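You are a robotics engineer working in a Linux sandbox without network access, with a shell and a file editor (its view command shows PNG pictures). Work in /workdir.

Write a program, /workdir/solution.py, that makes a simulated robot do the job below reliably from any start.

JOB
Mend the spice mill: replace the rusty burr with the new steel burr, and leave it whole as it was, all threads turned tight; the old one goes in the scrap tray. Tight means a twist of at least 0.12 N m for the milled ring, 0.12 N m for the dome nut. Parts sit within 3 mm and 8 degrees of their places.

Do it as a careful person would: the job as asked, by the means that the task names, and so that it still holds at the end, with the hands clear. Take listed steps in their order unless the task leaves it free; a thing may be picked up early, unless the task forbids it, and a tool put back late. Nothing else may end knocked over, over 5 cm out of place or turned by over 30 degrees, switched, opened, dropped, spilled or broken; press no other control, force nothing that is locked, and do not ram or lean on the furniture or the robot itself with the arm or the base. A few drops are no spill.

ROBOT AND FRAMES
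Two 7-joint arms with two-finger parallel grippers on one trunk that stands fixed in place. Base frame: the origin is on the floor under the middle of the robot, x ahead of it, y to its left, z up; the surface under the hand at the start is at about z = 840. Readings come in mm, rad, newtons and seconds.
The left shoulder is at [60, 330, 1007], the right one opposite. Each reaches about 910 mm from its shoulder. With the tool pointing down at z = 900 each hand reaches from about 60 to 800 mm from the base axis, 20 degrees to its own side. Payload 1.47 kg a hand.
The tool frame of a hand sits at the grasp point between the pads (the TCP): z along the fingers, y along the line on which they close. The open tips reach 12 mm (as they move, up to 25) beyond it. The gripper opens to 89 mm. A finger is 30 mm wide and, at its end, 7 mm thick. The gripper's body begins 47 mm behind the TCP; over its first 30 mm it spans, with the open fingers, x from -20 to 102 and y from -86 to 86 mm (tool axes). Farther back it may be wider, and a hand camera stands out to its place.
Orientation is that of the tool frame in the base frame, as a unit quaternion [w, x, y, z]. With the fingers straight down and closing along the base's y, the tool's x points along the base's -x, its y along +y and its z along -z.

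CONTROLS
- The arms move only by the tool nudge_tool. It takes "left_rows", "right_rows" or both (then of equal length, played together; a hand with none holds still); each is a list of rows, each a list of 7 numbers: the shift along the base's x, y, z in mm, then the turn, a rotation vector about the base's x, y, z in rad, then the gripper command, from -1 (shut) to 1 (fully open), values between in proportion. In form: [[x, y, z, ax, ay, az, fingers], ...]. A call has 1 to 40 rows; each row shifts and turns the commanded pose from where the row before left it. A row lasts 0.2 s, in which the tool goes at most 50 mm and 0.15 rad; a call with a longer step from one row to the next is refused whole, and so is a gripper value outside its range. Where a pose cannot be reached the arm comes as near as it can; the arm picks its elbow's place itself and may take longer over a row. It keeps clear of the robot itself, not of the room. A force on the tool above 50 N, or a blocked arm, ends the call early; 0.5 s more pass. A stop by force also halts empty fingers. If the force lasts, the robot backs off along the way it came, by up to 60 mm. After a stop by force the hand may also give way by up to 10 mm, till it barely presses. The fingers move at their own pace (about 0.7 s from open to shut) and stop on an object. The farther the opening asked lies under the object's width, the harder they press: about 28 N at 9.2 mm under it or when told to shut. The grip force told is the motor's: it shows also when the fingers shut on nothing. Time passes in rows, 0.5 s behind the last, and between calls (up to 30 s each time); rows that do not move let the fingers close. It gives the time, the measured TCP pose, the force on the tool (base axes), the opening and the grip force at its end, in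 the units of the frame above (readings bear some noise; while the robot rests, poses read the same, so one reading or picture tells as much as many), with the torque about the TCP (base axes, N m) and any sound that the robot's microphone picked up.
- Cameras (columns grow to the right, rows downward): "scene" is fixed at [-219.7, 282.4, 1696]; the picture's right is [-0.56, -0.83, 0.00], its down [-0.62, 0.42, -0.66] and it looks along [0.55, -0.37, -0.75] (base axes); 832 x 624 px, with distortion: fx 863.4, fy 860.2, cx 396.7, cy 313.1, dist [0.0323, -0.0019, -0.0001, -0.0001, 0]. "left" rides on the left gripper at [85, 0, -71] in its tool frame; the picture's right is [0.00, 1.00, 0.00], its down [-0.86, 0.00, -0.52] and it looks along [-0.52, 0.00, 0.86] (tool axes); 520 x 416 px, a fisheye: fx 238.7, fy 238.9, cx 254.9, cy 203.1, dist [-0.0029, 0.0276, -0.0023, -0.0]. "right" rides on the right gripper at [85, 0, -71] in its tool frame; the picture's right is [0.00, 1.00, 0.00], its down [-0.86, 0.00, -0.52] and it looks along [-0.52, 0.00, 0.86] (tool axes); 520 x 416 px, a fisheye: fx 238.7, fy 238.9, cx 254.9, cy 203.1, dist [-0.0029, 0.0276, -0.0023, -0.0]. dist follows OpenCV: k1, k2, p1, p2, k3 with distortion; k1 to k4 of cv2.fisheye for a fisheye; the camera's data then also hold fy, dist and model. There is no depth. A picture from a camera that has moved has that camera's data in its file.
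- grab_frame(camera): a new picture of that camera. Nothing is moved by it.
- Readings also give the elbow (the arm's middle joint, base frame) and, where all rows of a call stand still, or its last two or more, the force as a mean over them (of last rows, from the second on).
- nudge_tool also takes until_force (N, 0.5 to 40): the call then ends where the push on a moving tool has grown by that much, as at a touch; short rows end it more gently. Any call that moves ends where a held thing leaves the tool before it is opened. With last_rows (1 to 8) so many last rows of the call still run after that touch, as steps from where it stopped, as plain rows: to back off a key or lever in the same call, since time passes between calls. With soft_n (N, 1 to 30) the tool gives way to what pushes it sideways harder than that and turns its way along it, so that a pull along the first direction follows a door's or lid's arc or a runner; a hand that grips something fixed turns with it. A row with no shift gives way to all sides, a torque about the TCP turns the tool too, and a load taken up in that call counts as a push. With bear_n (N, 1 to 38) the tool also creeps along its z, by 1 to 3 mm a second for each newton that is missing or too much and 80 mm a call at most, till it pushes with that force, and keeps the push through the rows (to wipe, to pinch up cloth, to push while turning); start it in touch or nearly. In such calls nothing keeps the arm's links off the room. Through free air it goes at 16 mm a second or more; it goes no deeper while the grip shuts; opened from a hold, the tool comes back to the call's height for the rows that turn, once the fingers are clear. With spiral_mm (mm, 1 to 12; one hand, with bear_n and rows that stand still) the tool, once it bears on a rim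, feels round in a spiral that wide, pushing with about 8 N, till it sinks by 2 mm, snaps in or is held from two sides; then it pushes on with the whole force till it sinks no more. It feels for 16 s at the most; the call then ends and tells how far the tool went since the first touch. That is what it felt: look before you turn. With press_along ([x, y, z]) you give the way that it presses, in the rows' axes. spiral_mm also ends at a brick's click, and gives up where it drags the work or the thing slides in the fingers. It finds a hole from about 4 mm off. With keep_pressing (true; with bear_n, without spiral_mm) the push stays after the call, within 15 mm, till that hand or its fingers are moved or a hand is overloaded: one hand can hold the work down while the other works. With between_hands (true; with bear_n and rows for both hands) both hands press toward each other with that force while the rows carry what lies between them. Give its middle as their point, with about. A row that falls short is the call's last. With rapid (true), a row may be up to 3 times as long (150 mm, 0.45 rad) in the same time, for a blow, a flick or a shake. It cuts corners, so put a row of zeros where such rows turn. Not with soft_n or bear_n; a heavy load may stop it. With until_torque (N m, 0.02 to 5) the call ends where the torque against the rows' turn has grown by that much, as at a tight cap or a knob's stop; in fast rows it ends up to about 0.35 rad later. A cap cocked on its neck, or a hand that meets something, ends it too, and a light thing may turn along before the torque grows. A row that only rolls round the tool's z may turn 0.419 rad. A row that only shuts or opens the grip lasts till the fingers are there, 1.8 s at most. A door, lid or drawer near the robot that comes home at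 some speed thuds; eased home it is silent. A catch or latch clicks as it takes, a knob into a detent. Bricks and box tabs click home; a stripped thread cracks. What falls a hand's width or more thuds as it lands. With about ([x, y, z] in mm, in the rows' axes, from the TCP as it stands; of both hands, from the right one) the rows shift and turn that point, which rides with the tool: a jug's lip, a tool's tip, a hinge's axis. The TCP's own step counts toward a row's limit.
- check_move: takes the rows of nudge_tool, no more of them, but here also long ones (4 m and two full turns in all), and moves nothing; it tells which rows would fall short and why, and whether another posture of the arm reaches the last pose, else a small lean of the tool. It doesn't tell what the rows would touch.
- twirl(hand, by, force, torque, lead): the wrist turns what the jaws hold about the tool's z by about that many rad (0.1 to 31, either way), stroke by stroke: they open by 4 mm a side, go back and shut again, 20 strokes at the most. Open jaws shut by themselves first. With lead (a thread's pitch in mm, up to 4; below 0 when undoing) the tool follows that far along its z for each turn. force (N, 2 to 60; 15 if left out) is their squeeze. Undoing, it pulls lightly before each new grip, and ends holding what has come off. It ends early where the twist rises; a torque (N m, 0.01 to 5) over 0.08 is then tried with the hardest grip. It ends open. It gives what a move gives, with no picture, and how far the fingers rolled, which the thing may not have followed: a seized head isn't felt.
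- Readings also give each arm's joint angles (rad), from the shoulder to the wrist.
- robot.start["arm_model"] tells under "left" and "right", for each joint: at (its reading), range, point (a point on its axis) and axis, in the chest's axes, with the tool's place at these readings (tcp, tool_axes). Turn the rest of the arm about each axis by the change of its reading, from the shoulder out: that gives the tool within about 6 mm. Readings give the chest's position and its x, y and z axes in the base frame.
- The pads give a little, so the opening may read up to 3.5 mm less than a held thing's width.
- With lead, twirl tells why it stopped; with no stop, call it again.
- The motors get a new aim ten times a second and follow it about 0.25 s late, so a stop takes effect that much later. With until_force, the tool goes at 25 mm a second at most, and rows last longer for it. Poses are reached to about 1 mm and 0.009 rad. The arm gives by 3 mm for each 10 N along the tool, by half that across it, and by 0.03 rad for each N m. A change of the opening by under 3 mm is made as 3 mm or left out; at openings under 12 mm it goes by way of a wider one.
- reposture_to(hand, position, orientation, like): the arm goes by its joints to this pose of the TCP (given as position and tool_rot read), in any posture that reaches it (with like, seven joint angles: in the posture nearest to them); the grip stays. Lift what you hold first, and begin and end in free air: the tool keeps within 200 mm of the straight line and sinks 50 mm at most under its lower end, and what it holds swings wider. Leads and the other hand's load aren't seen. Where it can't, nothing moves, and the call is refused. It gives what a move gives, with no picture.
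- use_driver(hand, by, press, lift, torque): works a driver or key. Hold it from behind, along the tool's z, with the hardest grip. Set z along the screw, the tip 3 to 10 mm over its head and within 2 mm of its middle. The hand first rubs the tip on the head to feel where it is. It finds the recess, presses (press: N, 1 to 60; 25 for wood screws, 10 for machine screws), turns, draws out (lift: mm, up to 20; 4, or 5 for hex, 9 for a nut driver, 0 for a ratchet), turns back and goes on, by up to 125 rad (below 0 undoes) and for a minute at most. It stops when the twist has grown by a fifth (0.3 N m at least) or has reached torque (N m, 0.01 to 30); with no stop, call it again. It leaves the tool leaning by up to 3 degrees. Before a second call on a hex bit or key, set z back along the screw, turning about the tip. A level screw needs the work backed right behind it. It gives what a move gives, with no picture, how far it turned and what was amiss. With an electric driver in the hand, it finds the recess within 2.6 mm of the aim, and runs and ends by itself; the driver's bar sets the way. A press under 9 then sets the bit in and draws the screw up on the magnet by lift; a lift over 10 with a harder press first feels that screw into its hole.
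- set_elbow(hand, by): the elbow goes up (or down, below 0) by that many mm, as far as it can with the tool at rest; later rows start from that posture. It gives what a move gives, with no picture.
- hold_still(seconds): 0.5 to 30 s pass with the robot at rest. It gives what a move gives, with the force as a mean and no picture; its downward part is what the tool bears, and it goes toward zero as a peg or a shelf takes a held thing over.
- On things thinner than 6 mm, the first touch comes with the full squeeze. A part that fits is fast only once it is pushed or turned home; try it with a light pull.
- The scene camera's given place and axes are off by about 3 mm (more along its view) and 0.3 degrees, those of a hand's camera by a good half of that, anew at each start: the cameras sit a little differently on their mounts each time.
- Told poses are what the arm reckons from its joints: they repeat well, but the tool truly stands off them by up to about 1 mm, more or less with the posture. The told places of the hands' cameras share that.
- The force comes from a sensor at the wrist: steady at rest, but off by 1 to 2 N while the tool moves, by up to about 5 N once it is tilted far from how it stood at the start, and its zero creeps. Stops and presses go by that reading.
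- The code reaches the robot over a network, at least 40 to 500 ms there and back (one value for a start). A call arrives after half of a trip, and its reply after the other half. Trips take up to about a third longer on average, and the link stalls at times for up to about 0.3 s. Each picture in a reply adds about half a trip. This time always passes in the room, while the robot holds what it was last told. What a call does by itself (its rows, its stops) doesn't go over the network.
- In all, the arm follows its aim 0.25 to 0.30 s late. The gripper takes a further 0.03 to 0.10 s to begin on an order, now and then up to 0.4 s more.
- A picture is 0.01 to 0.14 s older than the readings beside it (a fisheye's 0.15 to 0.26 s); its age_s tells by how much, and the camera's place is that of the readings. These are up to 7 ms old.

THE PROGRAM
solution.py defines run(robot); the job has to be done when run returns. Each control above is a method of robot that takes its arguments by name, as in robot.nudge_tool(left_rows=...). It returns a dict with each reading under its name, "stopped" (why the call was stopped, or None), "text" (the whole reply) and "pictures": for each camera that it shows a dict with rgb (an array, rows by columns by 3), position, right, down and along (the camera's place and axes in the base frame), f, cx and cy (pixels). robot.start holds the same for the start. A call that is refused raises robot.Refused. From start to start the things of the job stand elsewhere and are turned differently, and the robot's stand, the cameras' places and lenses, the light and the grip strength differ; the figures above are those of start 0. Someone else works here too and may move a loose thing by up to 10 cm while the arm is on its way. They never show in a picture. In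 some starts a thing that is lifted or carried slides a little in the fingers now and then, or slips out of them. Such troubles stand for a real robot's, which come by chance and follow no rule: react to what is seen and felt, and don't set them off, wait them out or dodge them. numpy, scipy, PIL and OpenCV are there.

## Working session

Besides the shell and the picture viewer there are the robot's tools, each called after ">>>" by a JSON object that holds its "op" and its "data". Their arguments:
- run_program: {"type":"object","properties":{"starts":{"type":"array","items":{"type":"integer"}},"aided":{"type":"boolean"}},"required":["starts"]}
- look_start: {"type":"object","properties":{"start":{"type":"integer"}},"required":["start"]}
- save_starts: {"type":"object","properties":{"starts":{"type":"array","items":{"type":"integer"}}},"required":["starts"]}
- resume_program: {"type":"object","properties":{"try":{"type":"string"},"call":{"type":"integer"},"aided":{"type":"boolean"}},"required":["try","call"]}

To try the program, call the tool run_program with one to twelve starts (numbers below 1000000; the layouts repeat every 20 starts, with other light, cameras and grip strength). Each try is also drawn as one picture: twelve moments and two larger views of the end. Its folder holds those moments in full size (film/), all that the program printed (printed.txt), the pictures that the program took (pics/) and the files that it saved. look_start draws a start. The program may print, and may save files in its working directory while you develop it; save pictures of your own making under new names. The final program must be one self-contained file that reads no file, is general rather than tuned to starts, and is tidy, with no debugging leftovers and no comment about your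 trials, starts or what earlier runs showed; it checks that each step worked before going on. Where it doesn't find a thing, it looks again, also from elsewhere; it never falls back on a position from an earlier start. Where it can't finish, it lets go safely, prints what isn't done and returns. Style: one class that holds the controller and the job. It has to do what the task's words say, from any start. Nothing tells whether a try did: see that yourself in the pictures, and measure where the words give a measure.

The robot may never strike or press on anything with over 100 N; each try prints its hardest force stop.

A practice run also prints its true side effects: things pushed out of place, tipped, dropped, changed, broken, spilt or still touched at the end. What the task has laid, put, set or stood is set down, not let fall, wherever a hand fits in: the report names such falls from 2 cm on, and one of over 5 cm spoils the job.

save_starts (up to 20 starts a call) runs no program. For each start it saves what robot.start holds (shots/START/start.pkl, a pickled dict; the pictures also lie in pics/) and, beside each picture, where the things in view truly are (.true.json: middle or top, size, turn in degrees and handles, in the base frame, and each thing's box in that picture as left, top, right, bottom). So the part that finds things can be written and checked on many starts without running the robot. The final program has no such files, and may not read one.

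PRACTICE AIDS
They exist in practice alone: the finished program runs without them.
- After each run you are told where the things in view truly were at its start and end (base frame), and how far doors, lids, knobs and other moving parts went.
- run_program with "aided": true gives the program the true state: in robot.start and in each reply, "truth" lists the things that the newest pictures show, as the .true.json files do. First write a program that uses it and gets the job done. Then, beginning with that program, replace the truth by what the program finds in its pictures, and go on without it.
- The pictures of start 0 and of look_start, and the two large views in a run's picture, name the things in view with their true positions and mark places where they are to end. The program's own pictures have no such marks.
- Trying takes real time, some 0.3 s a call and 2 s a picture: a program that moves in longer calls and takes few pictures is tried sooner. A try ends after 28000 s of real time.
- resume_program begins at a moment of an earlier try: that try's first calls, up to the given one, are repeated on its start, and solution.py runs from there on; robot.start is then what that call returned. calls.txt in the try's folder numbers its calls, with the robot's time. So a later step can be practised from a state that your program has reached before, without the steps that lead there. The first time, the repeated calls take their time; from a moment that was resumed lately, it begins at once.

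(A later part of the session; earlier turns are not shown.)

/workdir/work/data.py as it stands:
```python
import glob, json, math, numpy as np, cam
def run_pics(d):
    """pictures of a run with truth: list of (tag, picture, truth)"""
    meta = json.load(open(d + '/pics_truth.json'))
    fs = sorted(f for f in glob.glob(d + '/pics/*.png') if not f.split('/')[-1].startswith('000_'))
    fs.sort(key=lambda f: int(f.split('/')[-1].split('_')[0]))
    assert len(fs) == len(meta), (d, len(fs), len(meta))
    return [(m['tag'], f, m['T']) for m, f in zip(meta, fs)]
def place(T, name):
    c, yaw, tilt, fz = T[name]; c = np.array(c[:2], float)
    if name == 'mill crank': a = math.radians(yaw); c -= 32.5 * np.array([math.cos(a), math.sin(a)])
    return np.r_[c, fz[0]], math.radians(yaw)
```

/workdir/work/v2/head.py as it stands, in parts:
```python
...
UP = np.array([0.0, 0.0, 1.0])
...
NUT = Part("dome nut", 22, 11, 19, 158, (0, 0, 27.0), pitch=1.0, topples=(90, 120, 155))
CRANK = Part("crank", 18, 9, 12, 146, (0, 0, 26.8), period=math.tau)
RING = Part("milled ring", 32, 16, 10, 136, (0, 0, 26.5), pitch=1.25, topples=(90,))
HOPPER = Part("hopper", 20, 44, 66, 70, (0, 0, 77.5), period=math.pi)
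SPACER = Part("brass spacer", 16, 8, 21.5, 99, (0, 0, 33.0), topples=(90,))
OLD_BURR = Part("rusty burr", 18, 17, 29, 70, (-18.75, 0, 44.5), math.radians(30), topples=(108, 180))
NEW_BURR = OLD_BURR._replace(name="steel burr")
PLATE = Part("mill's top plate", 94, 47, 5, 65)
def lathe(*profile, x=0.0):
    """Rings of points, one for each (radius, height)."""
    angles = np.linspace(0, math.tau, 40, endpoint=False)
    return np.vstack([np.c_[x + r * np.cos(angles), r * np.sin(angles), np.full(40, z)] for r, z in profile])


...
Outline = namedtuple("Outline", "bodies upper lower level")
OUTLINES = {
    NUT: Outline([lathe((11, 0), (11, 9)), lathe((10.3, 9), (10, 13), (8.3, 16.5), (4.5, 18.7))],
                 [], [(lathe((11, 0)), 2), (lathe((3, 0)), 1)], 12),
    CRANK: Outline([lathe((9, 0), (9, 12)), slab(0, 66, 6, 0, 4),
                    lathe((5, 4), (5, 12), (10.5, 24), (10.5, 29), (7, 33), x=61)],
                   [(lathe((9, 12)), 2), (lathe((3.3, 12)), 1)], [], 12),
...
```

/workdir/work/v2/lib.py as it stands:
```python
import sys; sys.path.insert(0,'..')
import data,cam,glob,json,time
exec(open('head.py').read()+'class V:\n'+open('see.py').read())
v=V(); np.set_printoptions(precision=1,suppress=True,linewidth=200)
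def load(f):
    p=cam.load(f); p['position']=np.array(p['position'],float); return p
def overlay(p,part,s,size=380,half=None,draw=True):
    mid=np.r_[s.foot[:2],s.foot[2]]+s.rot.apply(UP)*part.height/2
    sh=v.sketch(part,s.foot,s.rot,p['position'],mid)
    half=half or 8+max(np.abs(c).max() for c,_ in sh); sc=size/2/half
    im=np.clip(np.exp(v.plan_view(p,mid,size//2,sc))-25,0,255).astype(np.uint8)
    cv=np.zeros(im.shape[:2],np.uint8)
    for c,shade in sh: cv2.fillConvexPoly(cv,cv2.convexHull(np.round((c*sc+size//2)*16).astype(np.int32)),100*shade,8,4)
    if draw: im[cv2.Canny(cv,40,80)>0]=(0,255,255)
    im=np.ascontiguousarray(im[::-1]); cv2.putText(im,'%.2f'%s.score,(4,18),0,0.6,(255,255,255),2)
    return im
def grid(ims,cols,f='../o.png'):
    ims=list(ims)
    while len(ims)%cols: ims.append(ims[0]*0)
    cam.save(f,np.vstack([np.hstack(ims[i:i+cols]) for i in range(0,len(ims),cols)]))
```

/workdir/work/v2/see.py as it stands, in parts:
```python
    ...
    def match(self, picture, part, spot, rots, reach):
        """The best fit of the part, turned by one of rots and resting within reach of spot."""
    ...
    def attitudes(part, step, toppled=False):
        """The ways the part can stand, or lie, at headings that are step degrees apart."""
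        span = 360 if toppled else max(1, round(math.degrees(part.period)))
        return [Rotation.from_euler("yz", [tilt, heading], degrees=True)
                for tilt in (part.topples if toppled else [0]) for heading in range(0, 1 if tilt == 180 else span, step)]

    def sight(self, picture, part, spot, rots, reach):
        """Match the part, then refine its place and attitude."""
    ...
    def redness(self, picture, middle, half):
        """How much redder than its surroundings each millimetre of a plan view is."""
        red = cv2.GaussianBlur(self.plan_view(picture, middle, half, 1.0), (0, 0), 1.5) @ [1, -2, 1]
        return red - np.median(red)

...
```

View /workdir/work/o.png

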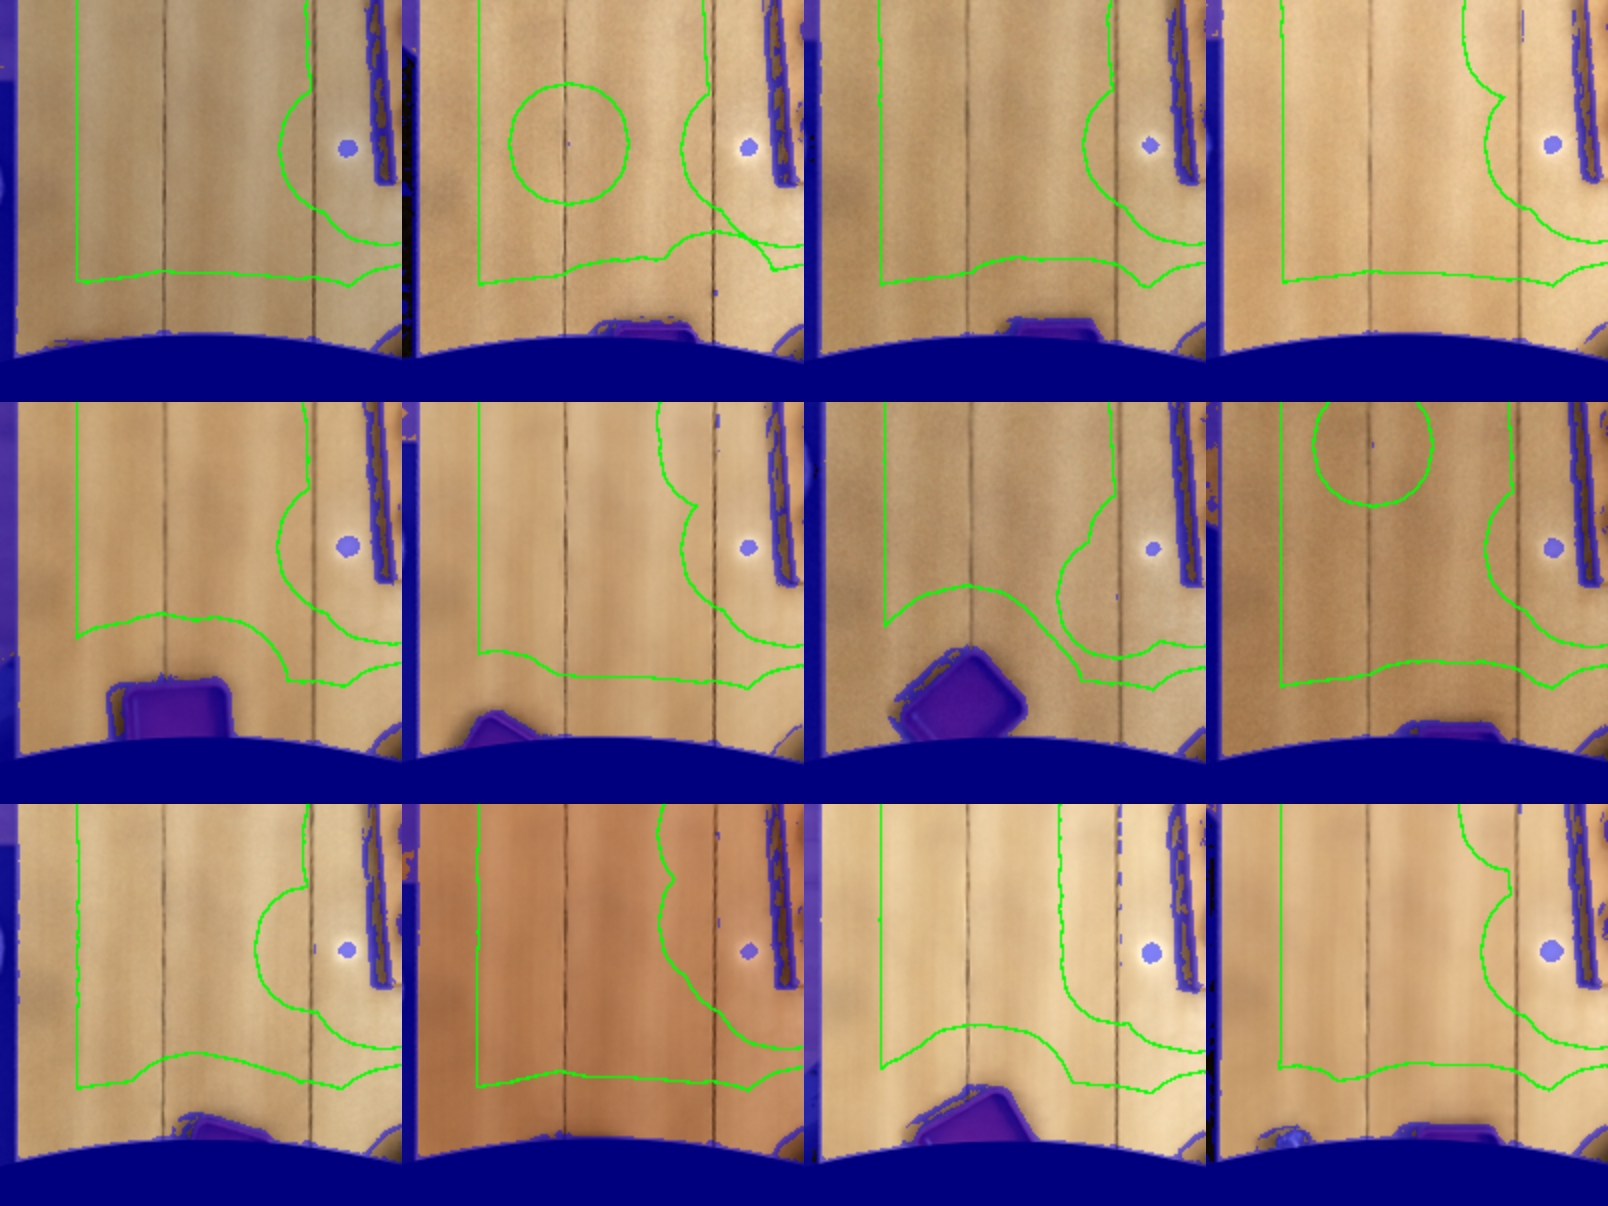

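```bash
cd /workdir/work/v2; for d in ../../runs/017_start*; do grep DONE $d/log.txt | tail -2 | sed 's/.*\] crank/crank/; s/.*z840 crank/crank/' | tr '\n' ' '; echo; done
cat > t6.py <<'E'
from lib import *
from collections import defaultdict
N={'dome nut':NUT,'mill crank':CRANK,'milled ring':RING,'mill hopper':HOPPER,'brass spacer':SPACER,'new steel burr':NEW_BURR,'rusty burr':OLD_BURR}
X=defaultdict(list); out=[]
for d in sorted(glob.glob('../../runs/017_start*')):
    for tag,f,T in data.run_pics(d):
        w=tag.split(' '); name=' '.join(w[1:-1])
        if 'crank' in sys.argv and tag in('calib1','calib3','look mill crank mill'):
            p=load(f); c,yaw=data.place(T,'mill crank'); c[2]=986
            s=v.sight(p,CRANK,c,v.attitudes(CRANK,6),4); h=s.rot.as_rotvec()[2]
            o=v.match(p,CRANK,c,[r for r in v.attitudes(CRANK,6) if (r*s.rot.inv()).magnitude()>.3],4)
            X[tag].append([s.score,o.score,math.degrees(h-yaw)])
        if 'cross' in sys.argv and w[0]=='look' and w[-1]=='table' and T[name][2]<5:
            p=load(f); c,yaw=data.place(T,name)
            for q in (NUT,RING,SPACER,NEW_BURR):
                X[q.name+' on '+name].append([v.sight(p,q,c,v.attitudes(q,6),15).score])
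                if q.topples and len(X[q.name+' on '+name])<4: X['TOP '+q.name+' on '+name].append([v.sight(p,q,c,v.attitudes(q,20,True),15).score])
            if 'burr' in name:
                s=v.sight(p,NEW_BURR,c,v.attitudes(q,6),15); r=v.redness(p,s.foot+29*UP,40); X['red new'].append([r[32:49,32:49].mean()])
        if 'cross' in sys.argv and tag=='after rusty burr table':
            p=load(f); c,yaw=data.place(T,name); s=v.sight(p,OLD_BURR,c,v.attitudes(OLD_BURR,6),15); X['old in tray'].append([s.score])
            X['red old'].append([v.redness(p,s.foot+29*UP,140)[132:149,132:149].mean()])
for k in sorted(X): a=np.array(X[k]); print('%-40s'%k,len(a),a.min(0).round(2).tolist(),a.max(0).round(2).tolist())
E
python t6.py crank > a.txt & python t6.py cross > b.txt; wait; cat a.txt b.txt
```

```text
crank [370, -63] y-89 t5 z981 6.009812699587761 crank [370, -62] y-91 t0 z986 5.999756899421272 
crank [291, 168] y-89 t0 z840 0.0 crank [291, 168] y-89 t0 z840 0.0 

crank [490, 168] y-89 t0 z840 0.0 crank [490, 168] y-89 t0 z840 0.0 
crank [470, -14] y-90 t6 z980 6.00989725807182 crank [470, -13] y-91 t0 z986 5.984577975047964 
crank [370, -113] y-89 t6 z980 6.00532246298872 crank [370, -112] y-91 t0 z986 6.005973280443488 
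crank [371, -213] y-88 t6 z980 6.013017149739462 crank [370, -212] y-90 t0 z986 5.951172588068719 
crank [420, -13] y-89 t6 z980 6.005192704970491 crank [420, -12] y-91 t0 z986 5.9989928443724585 
crank [371, -113] y-88 t5 z981 6.008307674877005 crank [371, -112] y-89 t0 z986 5.995550078016391 
crank [370, -63] y-90 t5 z980 5.951079489562156 crank [369, -62] y-92 t0 z986 6.000967474339139 
crank [472, -13] y-86 t6 z980 6.0045512924747735 crank [472, -12] y-88 t0 z986 6.011569311343426 
crank [421, -163] y-88 t6 z980 6.0088269617804615 crank [421, -162] y-89 t0 z986 6.0047182985931515 
calib1                                   12 [0.39, 0.18, -0.0] [0.45, 0.35, 0.75]
calib3                                   12 [0.47, 0.23, -0.75] [0.59, 0.31, 0.75]
look mill crank mill                     11 [0.45, 0.24, -1.75] [0.52, 0.4, -0.0]
TOP brass spacer on brass spacer         3 [0.4] [0.45]
TOP brass spacer on dome nut             3 [0.38] [0.48]
TOP brass spacer on mill crank           3 [0.36] [0.38]
TOP brass spacer on mill hopper          3 [0.52] [0.55]
TOP brass spacer on milled ring          3 [0.36] [0.38]
TOP brass spacer on new steel burr       3 [0.36] [0.44]
TOP dome nut on brass spacer             3 [0.52] [0.54]
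TOP dome nut on dome nut                 3 [0.59] [0.61]
TOP dome nut on mill crank               3 [0.42] [0.46]
TOP dome nut on mill hopper              3 [0.37] [0.5]
TOP dome nut on milled ring              3 [0.49] [0.5]
TOP dome nut on new steel burr           3 [0.54] [0.58]
TOP milled ring on brass spacer          3 [0.4] [0.42]
TOP milled ring on dome nut              3 [0.41] [0.45]
TOP milled ring on mill crank            3 [0.55] [0.6]
TOP milled ring on mill hopper           3 [0.54] [0.74]
TOP milled ring on milled ring           3 [0.57] [0.59]
TOP milled ring on new steel burr        3 [0.46] [0.49]
TOP steel burr on brass spacer           3 [0.3] [0.4]
TOP steel burr on dome nut               3 [0.26] [0.3]
TOP steel burr on mill crank             3 [0.31] [0.34]
TOP steel burr on mill hopper            3 [0.39] [0.46]
TOP steel burr on milled ring            3 [0.37] [0.39]
TOP steel burr on new steel burr         3 [0.35] [0.4]
brass spacer on brass spacer             10 [0.69] [0.8]
brass spacer on dome nut                 9 [0.31] [0.38]
brass spacer on mill crank               9 [0.54] [0.63]
brass spacer on mill hopper              11 [0.31] [0.36]
brass spacer on milled ring              9 [0.2] [0.24]
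brass spacer on new steel burr           11 [0.51] [0.6]
dome nut on brass spacer                 10 [0.44] [0.52]
dome nut on dome nut                     9 [0.69] [0.78]
dome nut on mill crank                   9 [0.37] [0.5]
dome nut on mill hopper                  11 [0.26] [0.48]
dome nut on milled ring                  9 [0.42] [0.46]
dome nut on new steel burr               11 [0.49] [0.59]
milled ring on brass spacer              10 [0.17] [0.25]
milled ring on dome nut                  9 [0.25] [0.35]
milled ring on mill crank                9 [0.12] [0.2]
milled ring on mill hopper               11 [0.23] [0.29]
milled ring on milled ring               9 [0.6] [0.78]
milled ring on new steel burr            11 [0.29] [0.35]
old in tray                              11 [0.57] [0.72]
red new                                  11 [0.07] [0.11]
red old                                  11 [0.26] [0.34]
steel burr on brass spacer               10 [0.22] [0.31]
steel burr on dome nut                   9 [0.3] [0.35]
steel burr on mill crank                 9 [0.28] [0.35]
steel burr on mill hopper                11 [0.22] [0.31]
steel burr on milled ring                9 [0.21] [0.28]
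steel burr on new steel burr             11 [0.59] [0.7]
```

```bash
cd /workdir/work/v2; cat > t7.py <<'E'
from lib import *
S=[]
for d in sorted(glob.glob('../../runs/017_start*')):
    P={t:(f,T) for t,f,T in data.run_pics(d)}
    if 'look rusty burr mill' not in P: continue
    f,T=P['look mill hopper mill']; c,yaw=data.place(T,'mill hopper'); h=v.sight(load(f),HOPPER,c,[Rotation.from_euler('z',yaw)],6).foot
    for t in('look brass spacer mill','look rusty burr mill'): S.append((load(P[t][0]),np.r_[h[:2],905]))
def sc(w):
    OUTLINES[PLATE]=Outline([lathe((w[0],0),(w[0],w[1]))],[(lathe((w[2],w[3])),2),(lathe((w[4],w[3])),1)],[],5)
    o=[]
    for p,c in S:
        s=v.match(p,PLATE,c,[Rotation.identity()],4); o.append([s.score,*(s.foot-c)[:2]])
    o=np.array(o); return o[:,0].mean()-0.03*abs(o[:,2].mean()),o
w=np.array([47,5,23,6,19.]); best,o=sc(w); print(best,o.mean(0),o.std(0))
for step in(1,.5):
  for it in range(2):
    for i in range(5):
        for sg in(1,-1):
            while True:
                u=w.copy(); u[i]+=sg*step; s,oo=sc(u)
                if s>best+1e-4: best,w,o=s,u,oo
                else: break
print(w,best,o.mean(0).round(2).tolist(),o.std(0).round(2).tolist())
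E
python t7.py; python - <<'E'
import pickle
s=pickle.load(open('/workdir/shots/0/start.pkl','rb')); print([j['range'] for j in s['arm_model']['left']['joints']] if 'joints' in s['arm_model']['left'] else s['arm_model']['left'])
for i in range(20):
    s=pickle.load(open(f'/workdir/shots/{i}/start.pkl','rb')); print(s['left_position'],s['right_position'],end='; ')
E
```

```text
0.7589568039858545 [0.8 0.3 1.2] [0.  0.3 0.7]
[47.  5. 21.  8. 22.] 0.890319410298265 [0.89, 0.36, 0.01] [0.02, 0.27, 0.58]
{'at': [1.18438, -0.39759, -0.45745, 1.6825, -0.17593, 1.81375, -2.42601], 'range': [[-3.05433, 3.05433], [-2.02458, 2.05949], [-3.05433, 3.05433], [-0.05236, 3.15905], [-3.05433, 3.05433], [-1.65806, 3.10669], [-3.05433, 3.05433]], 'point': [[60.0, 330.0, 0.0], [60.0, 330.0, 0.0], [17.2, 435.1, 270.2], [55.1, 403.6, 288.4], [301.0, 208.2, 445.4], [301.0, 208.2, 445.4], [358.4, 158.1, 348.6]], 'axis': [[0.0, 0.0, -1.0], [0.9263, 0.3769, 0.0], [0.1459, -0.3586, -0.922], [0.6776, 0.7153, -0.171], [-0.7326, 0.636, -0.2425], [0.6558, 0.7549, -0.0013], [-0.0006, 0.0022, 1.0]], 'slides': [False, False, False, False, False, False, False], 'tcp': [358.5, 157.8, 198.8], 'tool_axes': [[-1.0, -0.0003, -0.0006], [-0.0003, 1.0, -0.0022], [0.0006, -0.0022, -1.0]]}
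[358.5, 157.8, 1205.6] [366.8, -138.1, 1153.6]; [389.6, 39.5, 1195.6] [285.9, -267.7, 1211.7]; [381.2, 91.5, 1225.9] [341.6, -191.2, 1243.5]; [335.6, 202.2, 1173.9] [382.6, -84.1, 1224.0]; [376.5, 107.3, 1149.9] [333.0, -206.6, 1164.8]; [353.9, 167.8, 1194.8] [337.6, -197.9, 1157.2]; [358.1, 158.5, 1245.0] [362.6, -147.4, 1202.0]; [352.7, 170.6, 1185.5] [361.3, -151.2, 1218.5]; [339.2, 195.6, 1199.2] [369.8, -129.6, 1141.5]; [309.5, 84.0, 1247.3] [331.5, -209.7, 1221.9]; [372.0, 121.7, 1232.6] [353.5, -168.8, 1227.1]; [383.2, 83.4, 1166.8] [353.0, -169.4, 1149.2]; [380.4, 92.5, 1221.8] [320.7, -225.3, 1231.1]; [353.3, 168.9, 1231.3] [366.9, -136.3, 1222.5]; [386.4, 64.5, 1185.8] [301.9, -249.5, 1180.6]; [376.6, 107.3, 1146.1] [341.4, -192.3, 1164.2]; [377.5, 103.7, 1231.4] [316.2, -232.0, 1227.3]; [383.1, 82.0, 1196.6] [328.5, -213.2, 1215.2]; [326.4, 217.3, 1206.9] [368.7, -130.3, 1228.6]; [318.8, 27.0, 1174.3] [413.6, -443.1, 1149.6]; 
```

```bash
cd /workdir/work/v2; sed -i 's/^def sc(w):/def sc(w):\n    if w[2]<w[4]+2.5: return -1,None/; s/w=np.array(\[47,5,23,6,19.\])/w=np.array([47,5,23,8,19.])/' t7.py; python t7.py
```

```text
0.7970119463598865 [0.8 0.4 1. ] [0.  0.3 0.5]
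[47.   4.5 22.5 12.  19. ] 0.8514444635006414 [0.85, 0.34, -0.02] [0.03, 0.25, 0.56]
```

```bash
cd /workdir/work/v2; grep -h "set_down<carry.*FORCE" ../../runs/017_start0/log.txt | cut -c1-90; echo; sed -n '/DONE 20 81/q;p' ../../runs/017_start0/log.txt | sed -n 24,45p | cut -c1-130; echo; tail -22 ../../runs/017_start18/log.txt | cut -c1-150
```

```text
77 156.8 set_down<carry p 402.1 171.0 869.4 F 0.7 -0.5 0.6 tz 0.02 w 21.5 q 0.48 -1.13 sto
94 181.5 set_down<carry p 480.0 170.3 865.8 F 0.6 0.3 0.9 tz 0.01 w 18.0 q 0.38 -1.2 stopp
156 315.2 set_down<carry p 358.8 239.8 868.7 F 0.5 -0.5 0.5 tz 0.0 w 31.6 q 0.66 -1.11 sto
174 347.1 set_down<carry p 470.2 279.5 917.5 F 0.4 -0.2 -1.7 tz 0.0 w 20.0 q 0.55 -1.4 sto
192 375.6 set_down<carry p 280.1 249.7 873.3 F 0.4 -0.5 0.4 tz 0.01 w 15.9 q 0.61 -1.02 st
210 407.9 set_down<carry p 279.8 130.7 891.5 F 0.9 -0.6 0.5 tz -0.05 w 18.0 q 0.74 -1.39 s

   ## look nut [370, -30] y-90 t0 z998 base [370, -30] y-90 t0 z840
24 33.8 take<carry p 371.1 -28.9 1049.3 F 0.6 0.2 0.2 tz 0.01 w 36.0 q 0.73 -0.72 
25 34.8 centre<take p 370.6 -29.9 1049.0 F 0.6 0.3 0.1 tz 0.0 w 36.0 q 0.73 -0.71 
26 36.6 take<carry p 370.8 -29.6 1024.3 F 1.1 -0.2 0.3 tz 0.01 w 36.0 q 0.73 -0.71 
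27 38.3 shut_on<take p 370.1 -29.9 1024.3 F -0.4 0.1 0.3 tz 0.01 w 21.5 q 0.73 -0.71 
28 41.1 regrip<unscrew p 370.8 -29.2 1024.3 F 0.7 0.0 -0.1 tz 0.01 w 31.6 q 0.72 -2.2 
29 42.5 shut_on<regrip p 370.7 -30.1 1024.3 F 1.3 -1.6 -0.2 tz 0.01 w 21.5 q 0.72 -2.2 
30 45.9 stroke<unscrew p 370.0 -29.8 1025.2 F -0.8 -2.4 0.0 tz 0.0 w 21.2 q 0.64 2.2 
31 47.6 on_thread<unscrew p 370.0 -29.8 1025.2 F 0.0 -3.6 -2.7 tz -0.01 w 21.2 q 0.64 2.2 
32 48.7 on_thread<unscrew p 370.0 -29.8 1025.2 F -0.9 -2.5 -0.2 tz -0.01 w 21.2 q 0.64 2.2 
33 52.9 regrip<unscrew p 370.6 -29.1 1025.7 F 0.4 -0.1 0.0 tz -0.01 w 32.5 q 0.62 -2.2 
34 54.3 shut_on<regrip p 370.7 -30.1 1025.4 F 1.1 -2.3 -0.1 tz -0.02 w 21.2 q 0.62 -2.2 
35 57.7 stroke<unscrew p 370.0 -30.8 1026.1 F -0.7 -4.1 0.0 tz -0.01 w 21.2 q 0.56 2.2 
36 59.3 on_thread<unscrew p 370.0 -30.8 1026.1 F -0.3 -5.0 -3.1 tz -0.01 w 21.2 q 0.56 2.2 
37 60.4 on_thread<unscrew p 370.0 -30.8 1026.1 F -0.9 -4.0 0.2 tz -0.01 w 21.2 q 0.56 2.2 
38 65.2 regrip<unscrew p 370.4 -28.9 1025.8 F 1.0 -0.1 0.2 tz 0.02 w 32.5 q 0.56 -2.21 
39 66.7 shut_on<regrip p 370.6 -30.1 1026.1 F 1.7 -2.5 -0.2 tz 0.01 w 21.5 q 0.56 -2.21 
40 70.3 stroke<unscrew p 370.0 -30.4 1026.8 F -0.1 -3.3 -0.2 tz -0.01 w 21.5 q 0.51 2.21 
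41 71.9 on_thread<unscrew p 370.0 -30.4 1026.8 F 0.7 -3.8 -3.5 tz 0.02 w 21.5 q 0.51 2.21 
42 72.9 on_thread<unscrew p 370.0 -30.4 1026.8 F -0.3 -2.7 -0.1 tz 0.02 w 21.5 q 0.51 2.21 
43 77.4 regrip<unscrew p 370.5 -29.4 1027.3 F 0.7 0.1 0.4 tz 0.01 w 31.6 q 0.52 -2.2 
44 78.8 shut_on<regrip p 370.6 -30.1 1027.5 F 1.4 -1.7 0.6 tz 0.01 w 21.5 q 0.52 -2.2 

404 741.2 regrip<screw_on p 470.8 20.6 1023.6 F -0.8 -0.8 -0.4 tz 0.0 w 32.5 q 1.79 1.77 
405 742.4 shut_on<regrip p 470.2 20.4 1023.4 F -2.1 -0.5 -0.3 tz -0.03 w 21.2 q 1.79 1.77 
406 748.8 stroke<screw_on p 469.9 19.5 1022.8 F 1.7 -4.1 -0.4 tz 0.0 w 21.2 q 1.65 -1.77 
407 753.0 regrip<screw_on p 470.1 20.6 1023.8 F -0.7 -0.8 -0.3 tz -0.01 w 32.5 q 1.8 1.78 
408 754.2 shut_on<regrip p 470.0 20.6 1023.8 F -1.0 -0.8 -0.2 tz -0.01 w 21.2 q 1.8 1.78 
409 757.5 stroke<screw_on p 470.1 19.8 1023.4 F -1.2 -1.0 -0.2 tz -0.08 w 21.2 q 1.84 0.15 stopped in row 14: the torque grew by the amount asked
410 758.3 tighten<screw_on p 470.1 19.8 1023.4 F -0.9 -0.6 0.0 tz 0.07 w 21.2 q 1.84 0.09 
411 759.1 tighten<screw_on p 470.3 19.7 1023.4 F -0.2 -1.3 -0.3 tz 0.11 w 21.2 q 1.84 0.02 
412 759.9 tighten<screw_on p 470.1 19.7 1023.4 F -0.6 -0.9 -0.1 tz 0.12 w 21.5 q 1.84 -0.04 
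413 760.7 tighten<screw_on p 470.2 19.7 1023.4 F -0.2 -1.2 -0.5 tz 0.11 w 21.5 q 1.83 -0.11 
414 761.5 tighten<screw_on p 470.3 19.5 1023.4 F -0.6 -1.1 -0.3 tz 0.08 w 21.5 q 1.83 -0.18 
415 762.2 tighten<screw_on p 470.3 19.5 1023.3 F -0.6 -1.3 -0.1 tz 0.09 w 21.2 q 1.83 -0.26 
416 763.0 tighten<screw_on p 470.3 19.5 1023.3 F -0.5 -1.0 -0.1 tz 0.12 w 21.2 q 1.82 -0.32 
417 763.8 tighten<screw_on p 470.2 19.5 1023.3 F -0.8 -1.4 0.0 tz 0.18 w 21.2 q 1.82 -0.38 
418 764.6 tighten<screw_on p 470.2 19.4 1023.3 F -0.9 -0.9 -0.2 tz 0.13 w 21.5 q 1.81 -0.46 
419 765.4 tighten<screw_on p 470.3 19.3 1023.3 F -0.6 -0.9 -0.4 tz 0.11 w 21.5 q 1.8 -0.53 
420 766.6 release<fit p 470.3 19.3 1023.3 F -0.4 -0.7 -0.5 tz -0.01 w 33.6 q 1.8 -0.53 
421 767.8 fit<carry p 470.2 19.4 1068.5 F -0.6 -0.9 -0.4 tz 0.0 w 33.6 q 1.78 -0.51 
422 768.8 carry<run p 470.3 19.5 1068.4 F -0.6 -0.8 -0.5 tz -0.01 w 33.6 q 1.78 -0.51 
423 768.8 PIC left after dome nut mill
   ## DONE 361 423 nut [470, 19] y-4 t0 z998 123 s axis [469.95  20.5 ] base [470, 19] y-90 t0 z840 crank [470, -13] y-91 t0 z986 5.984577975047964
424 770.1 run<run p 471.1 20.1 1150.4 F -0.4 -1.0 -0.2 tz -0.01 w 33.6 q 1.59 -0.52 
```

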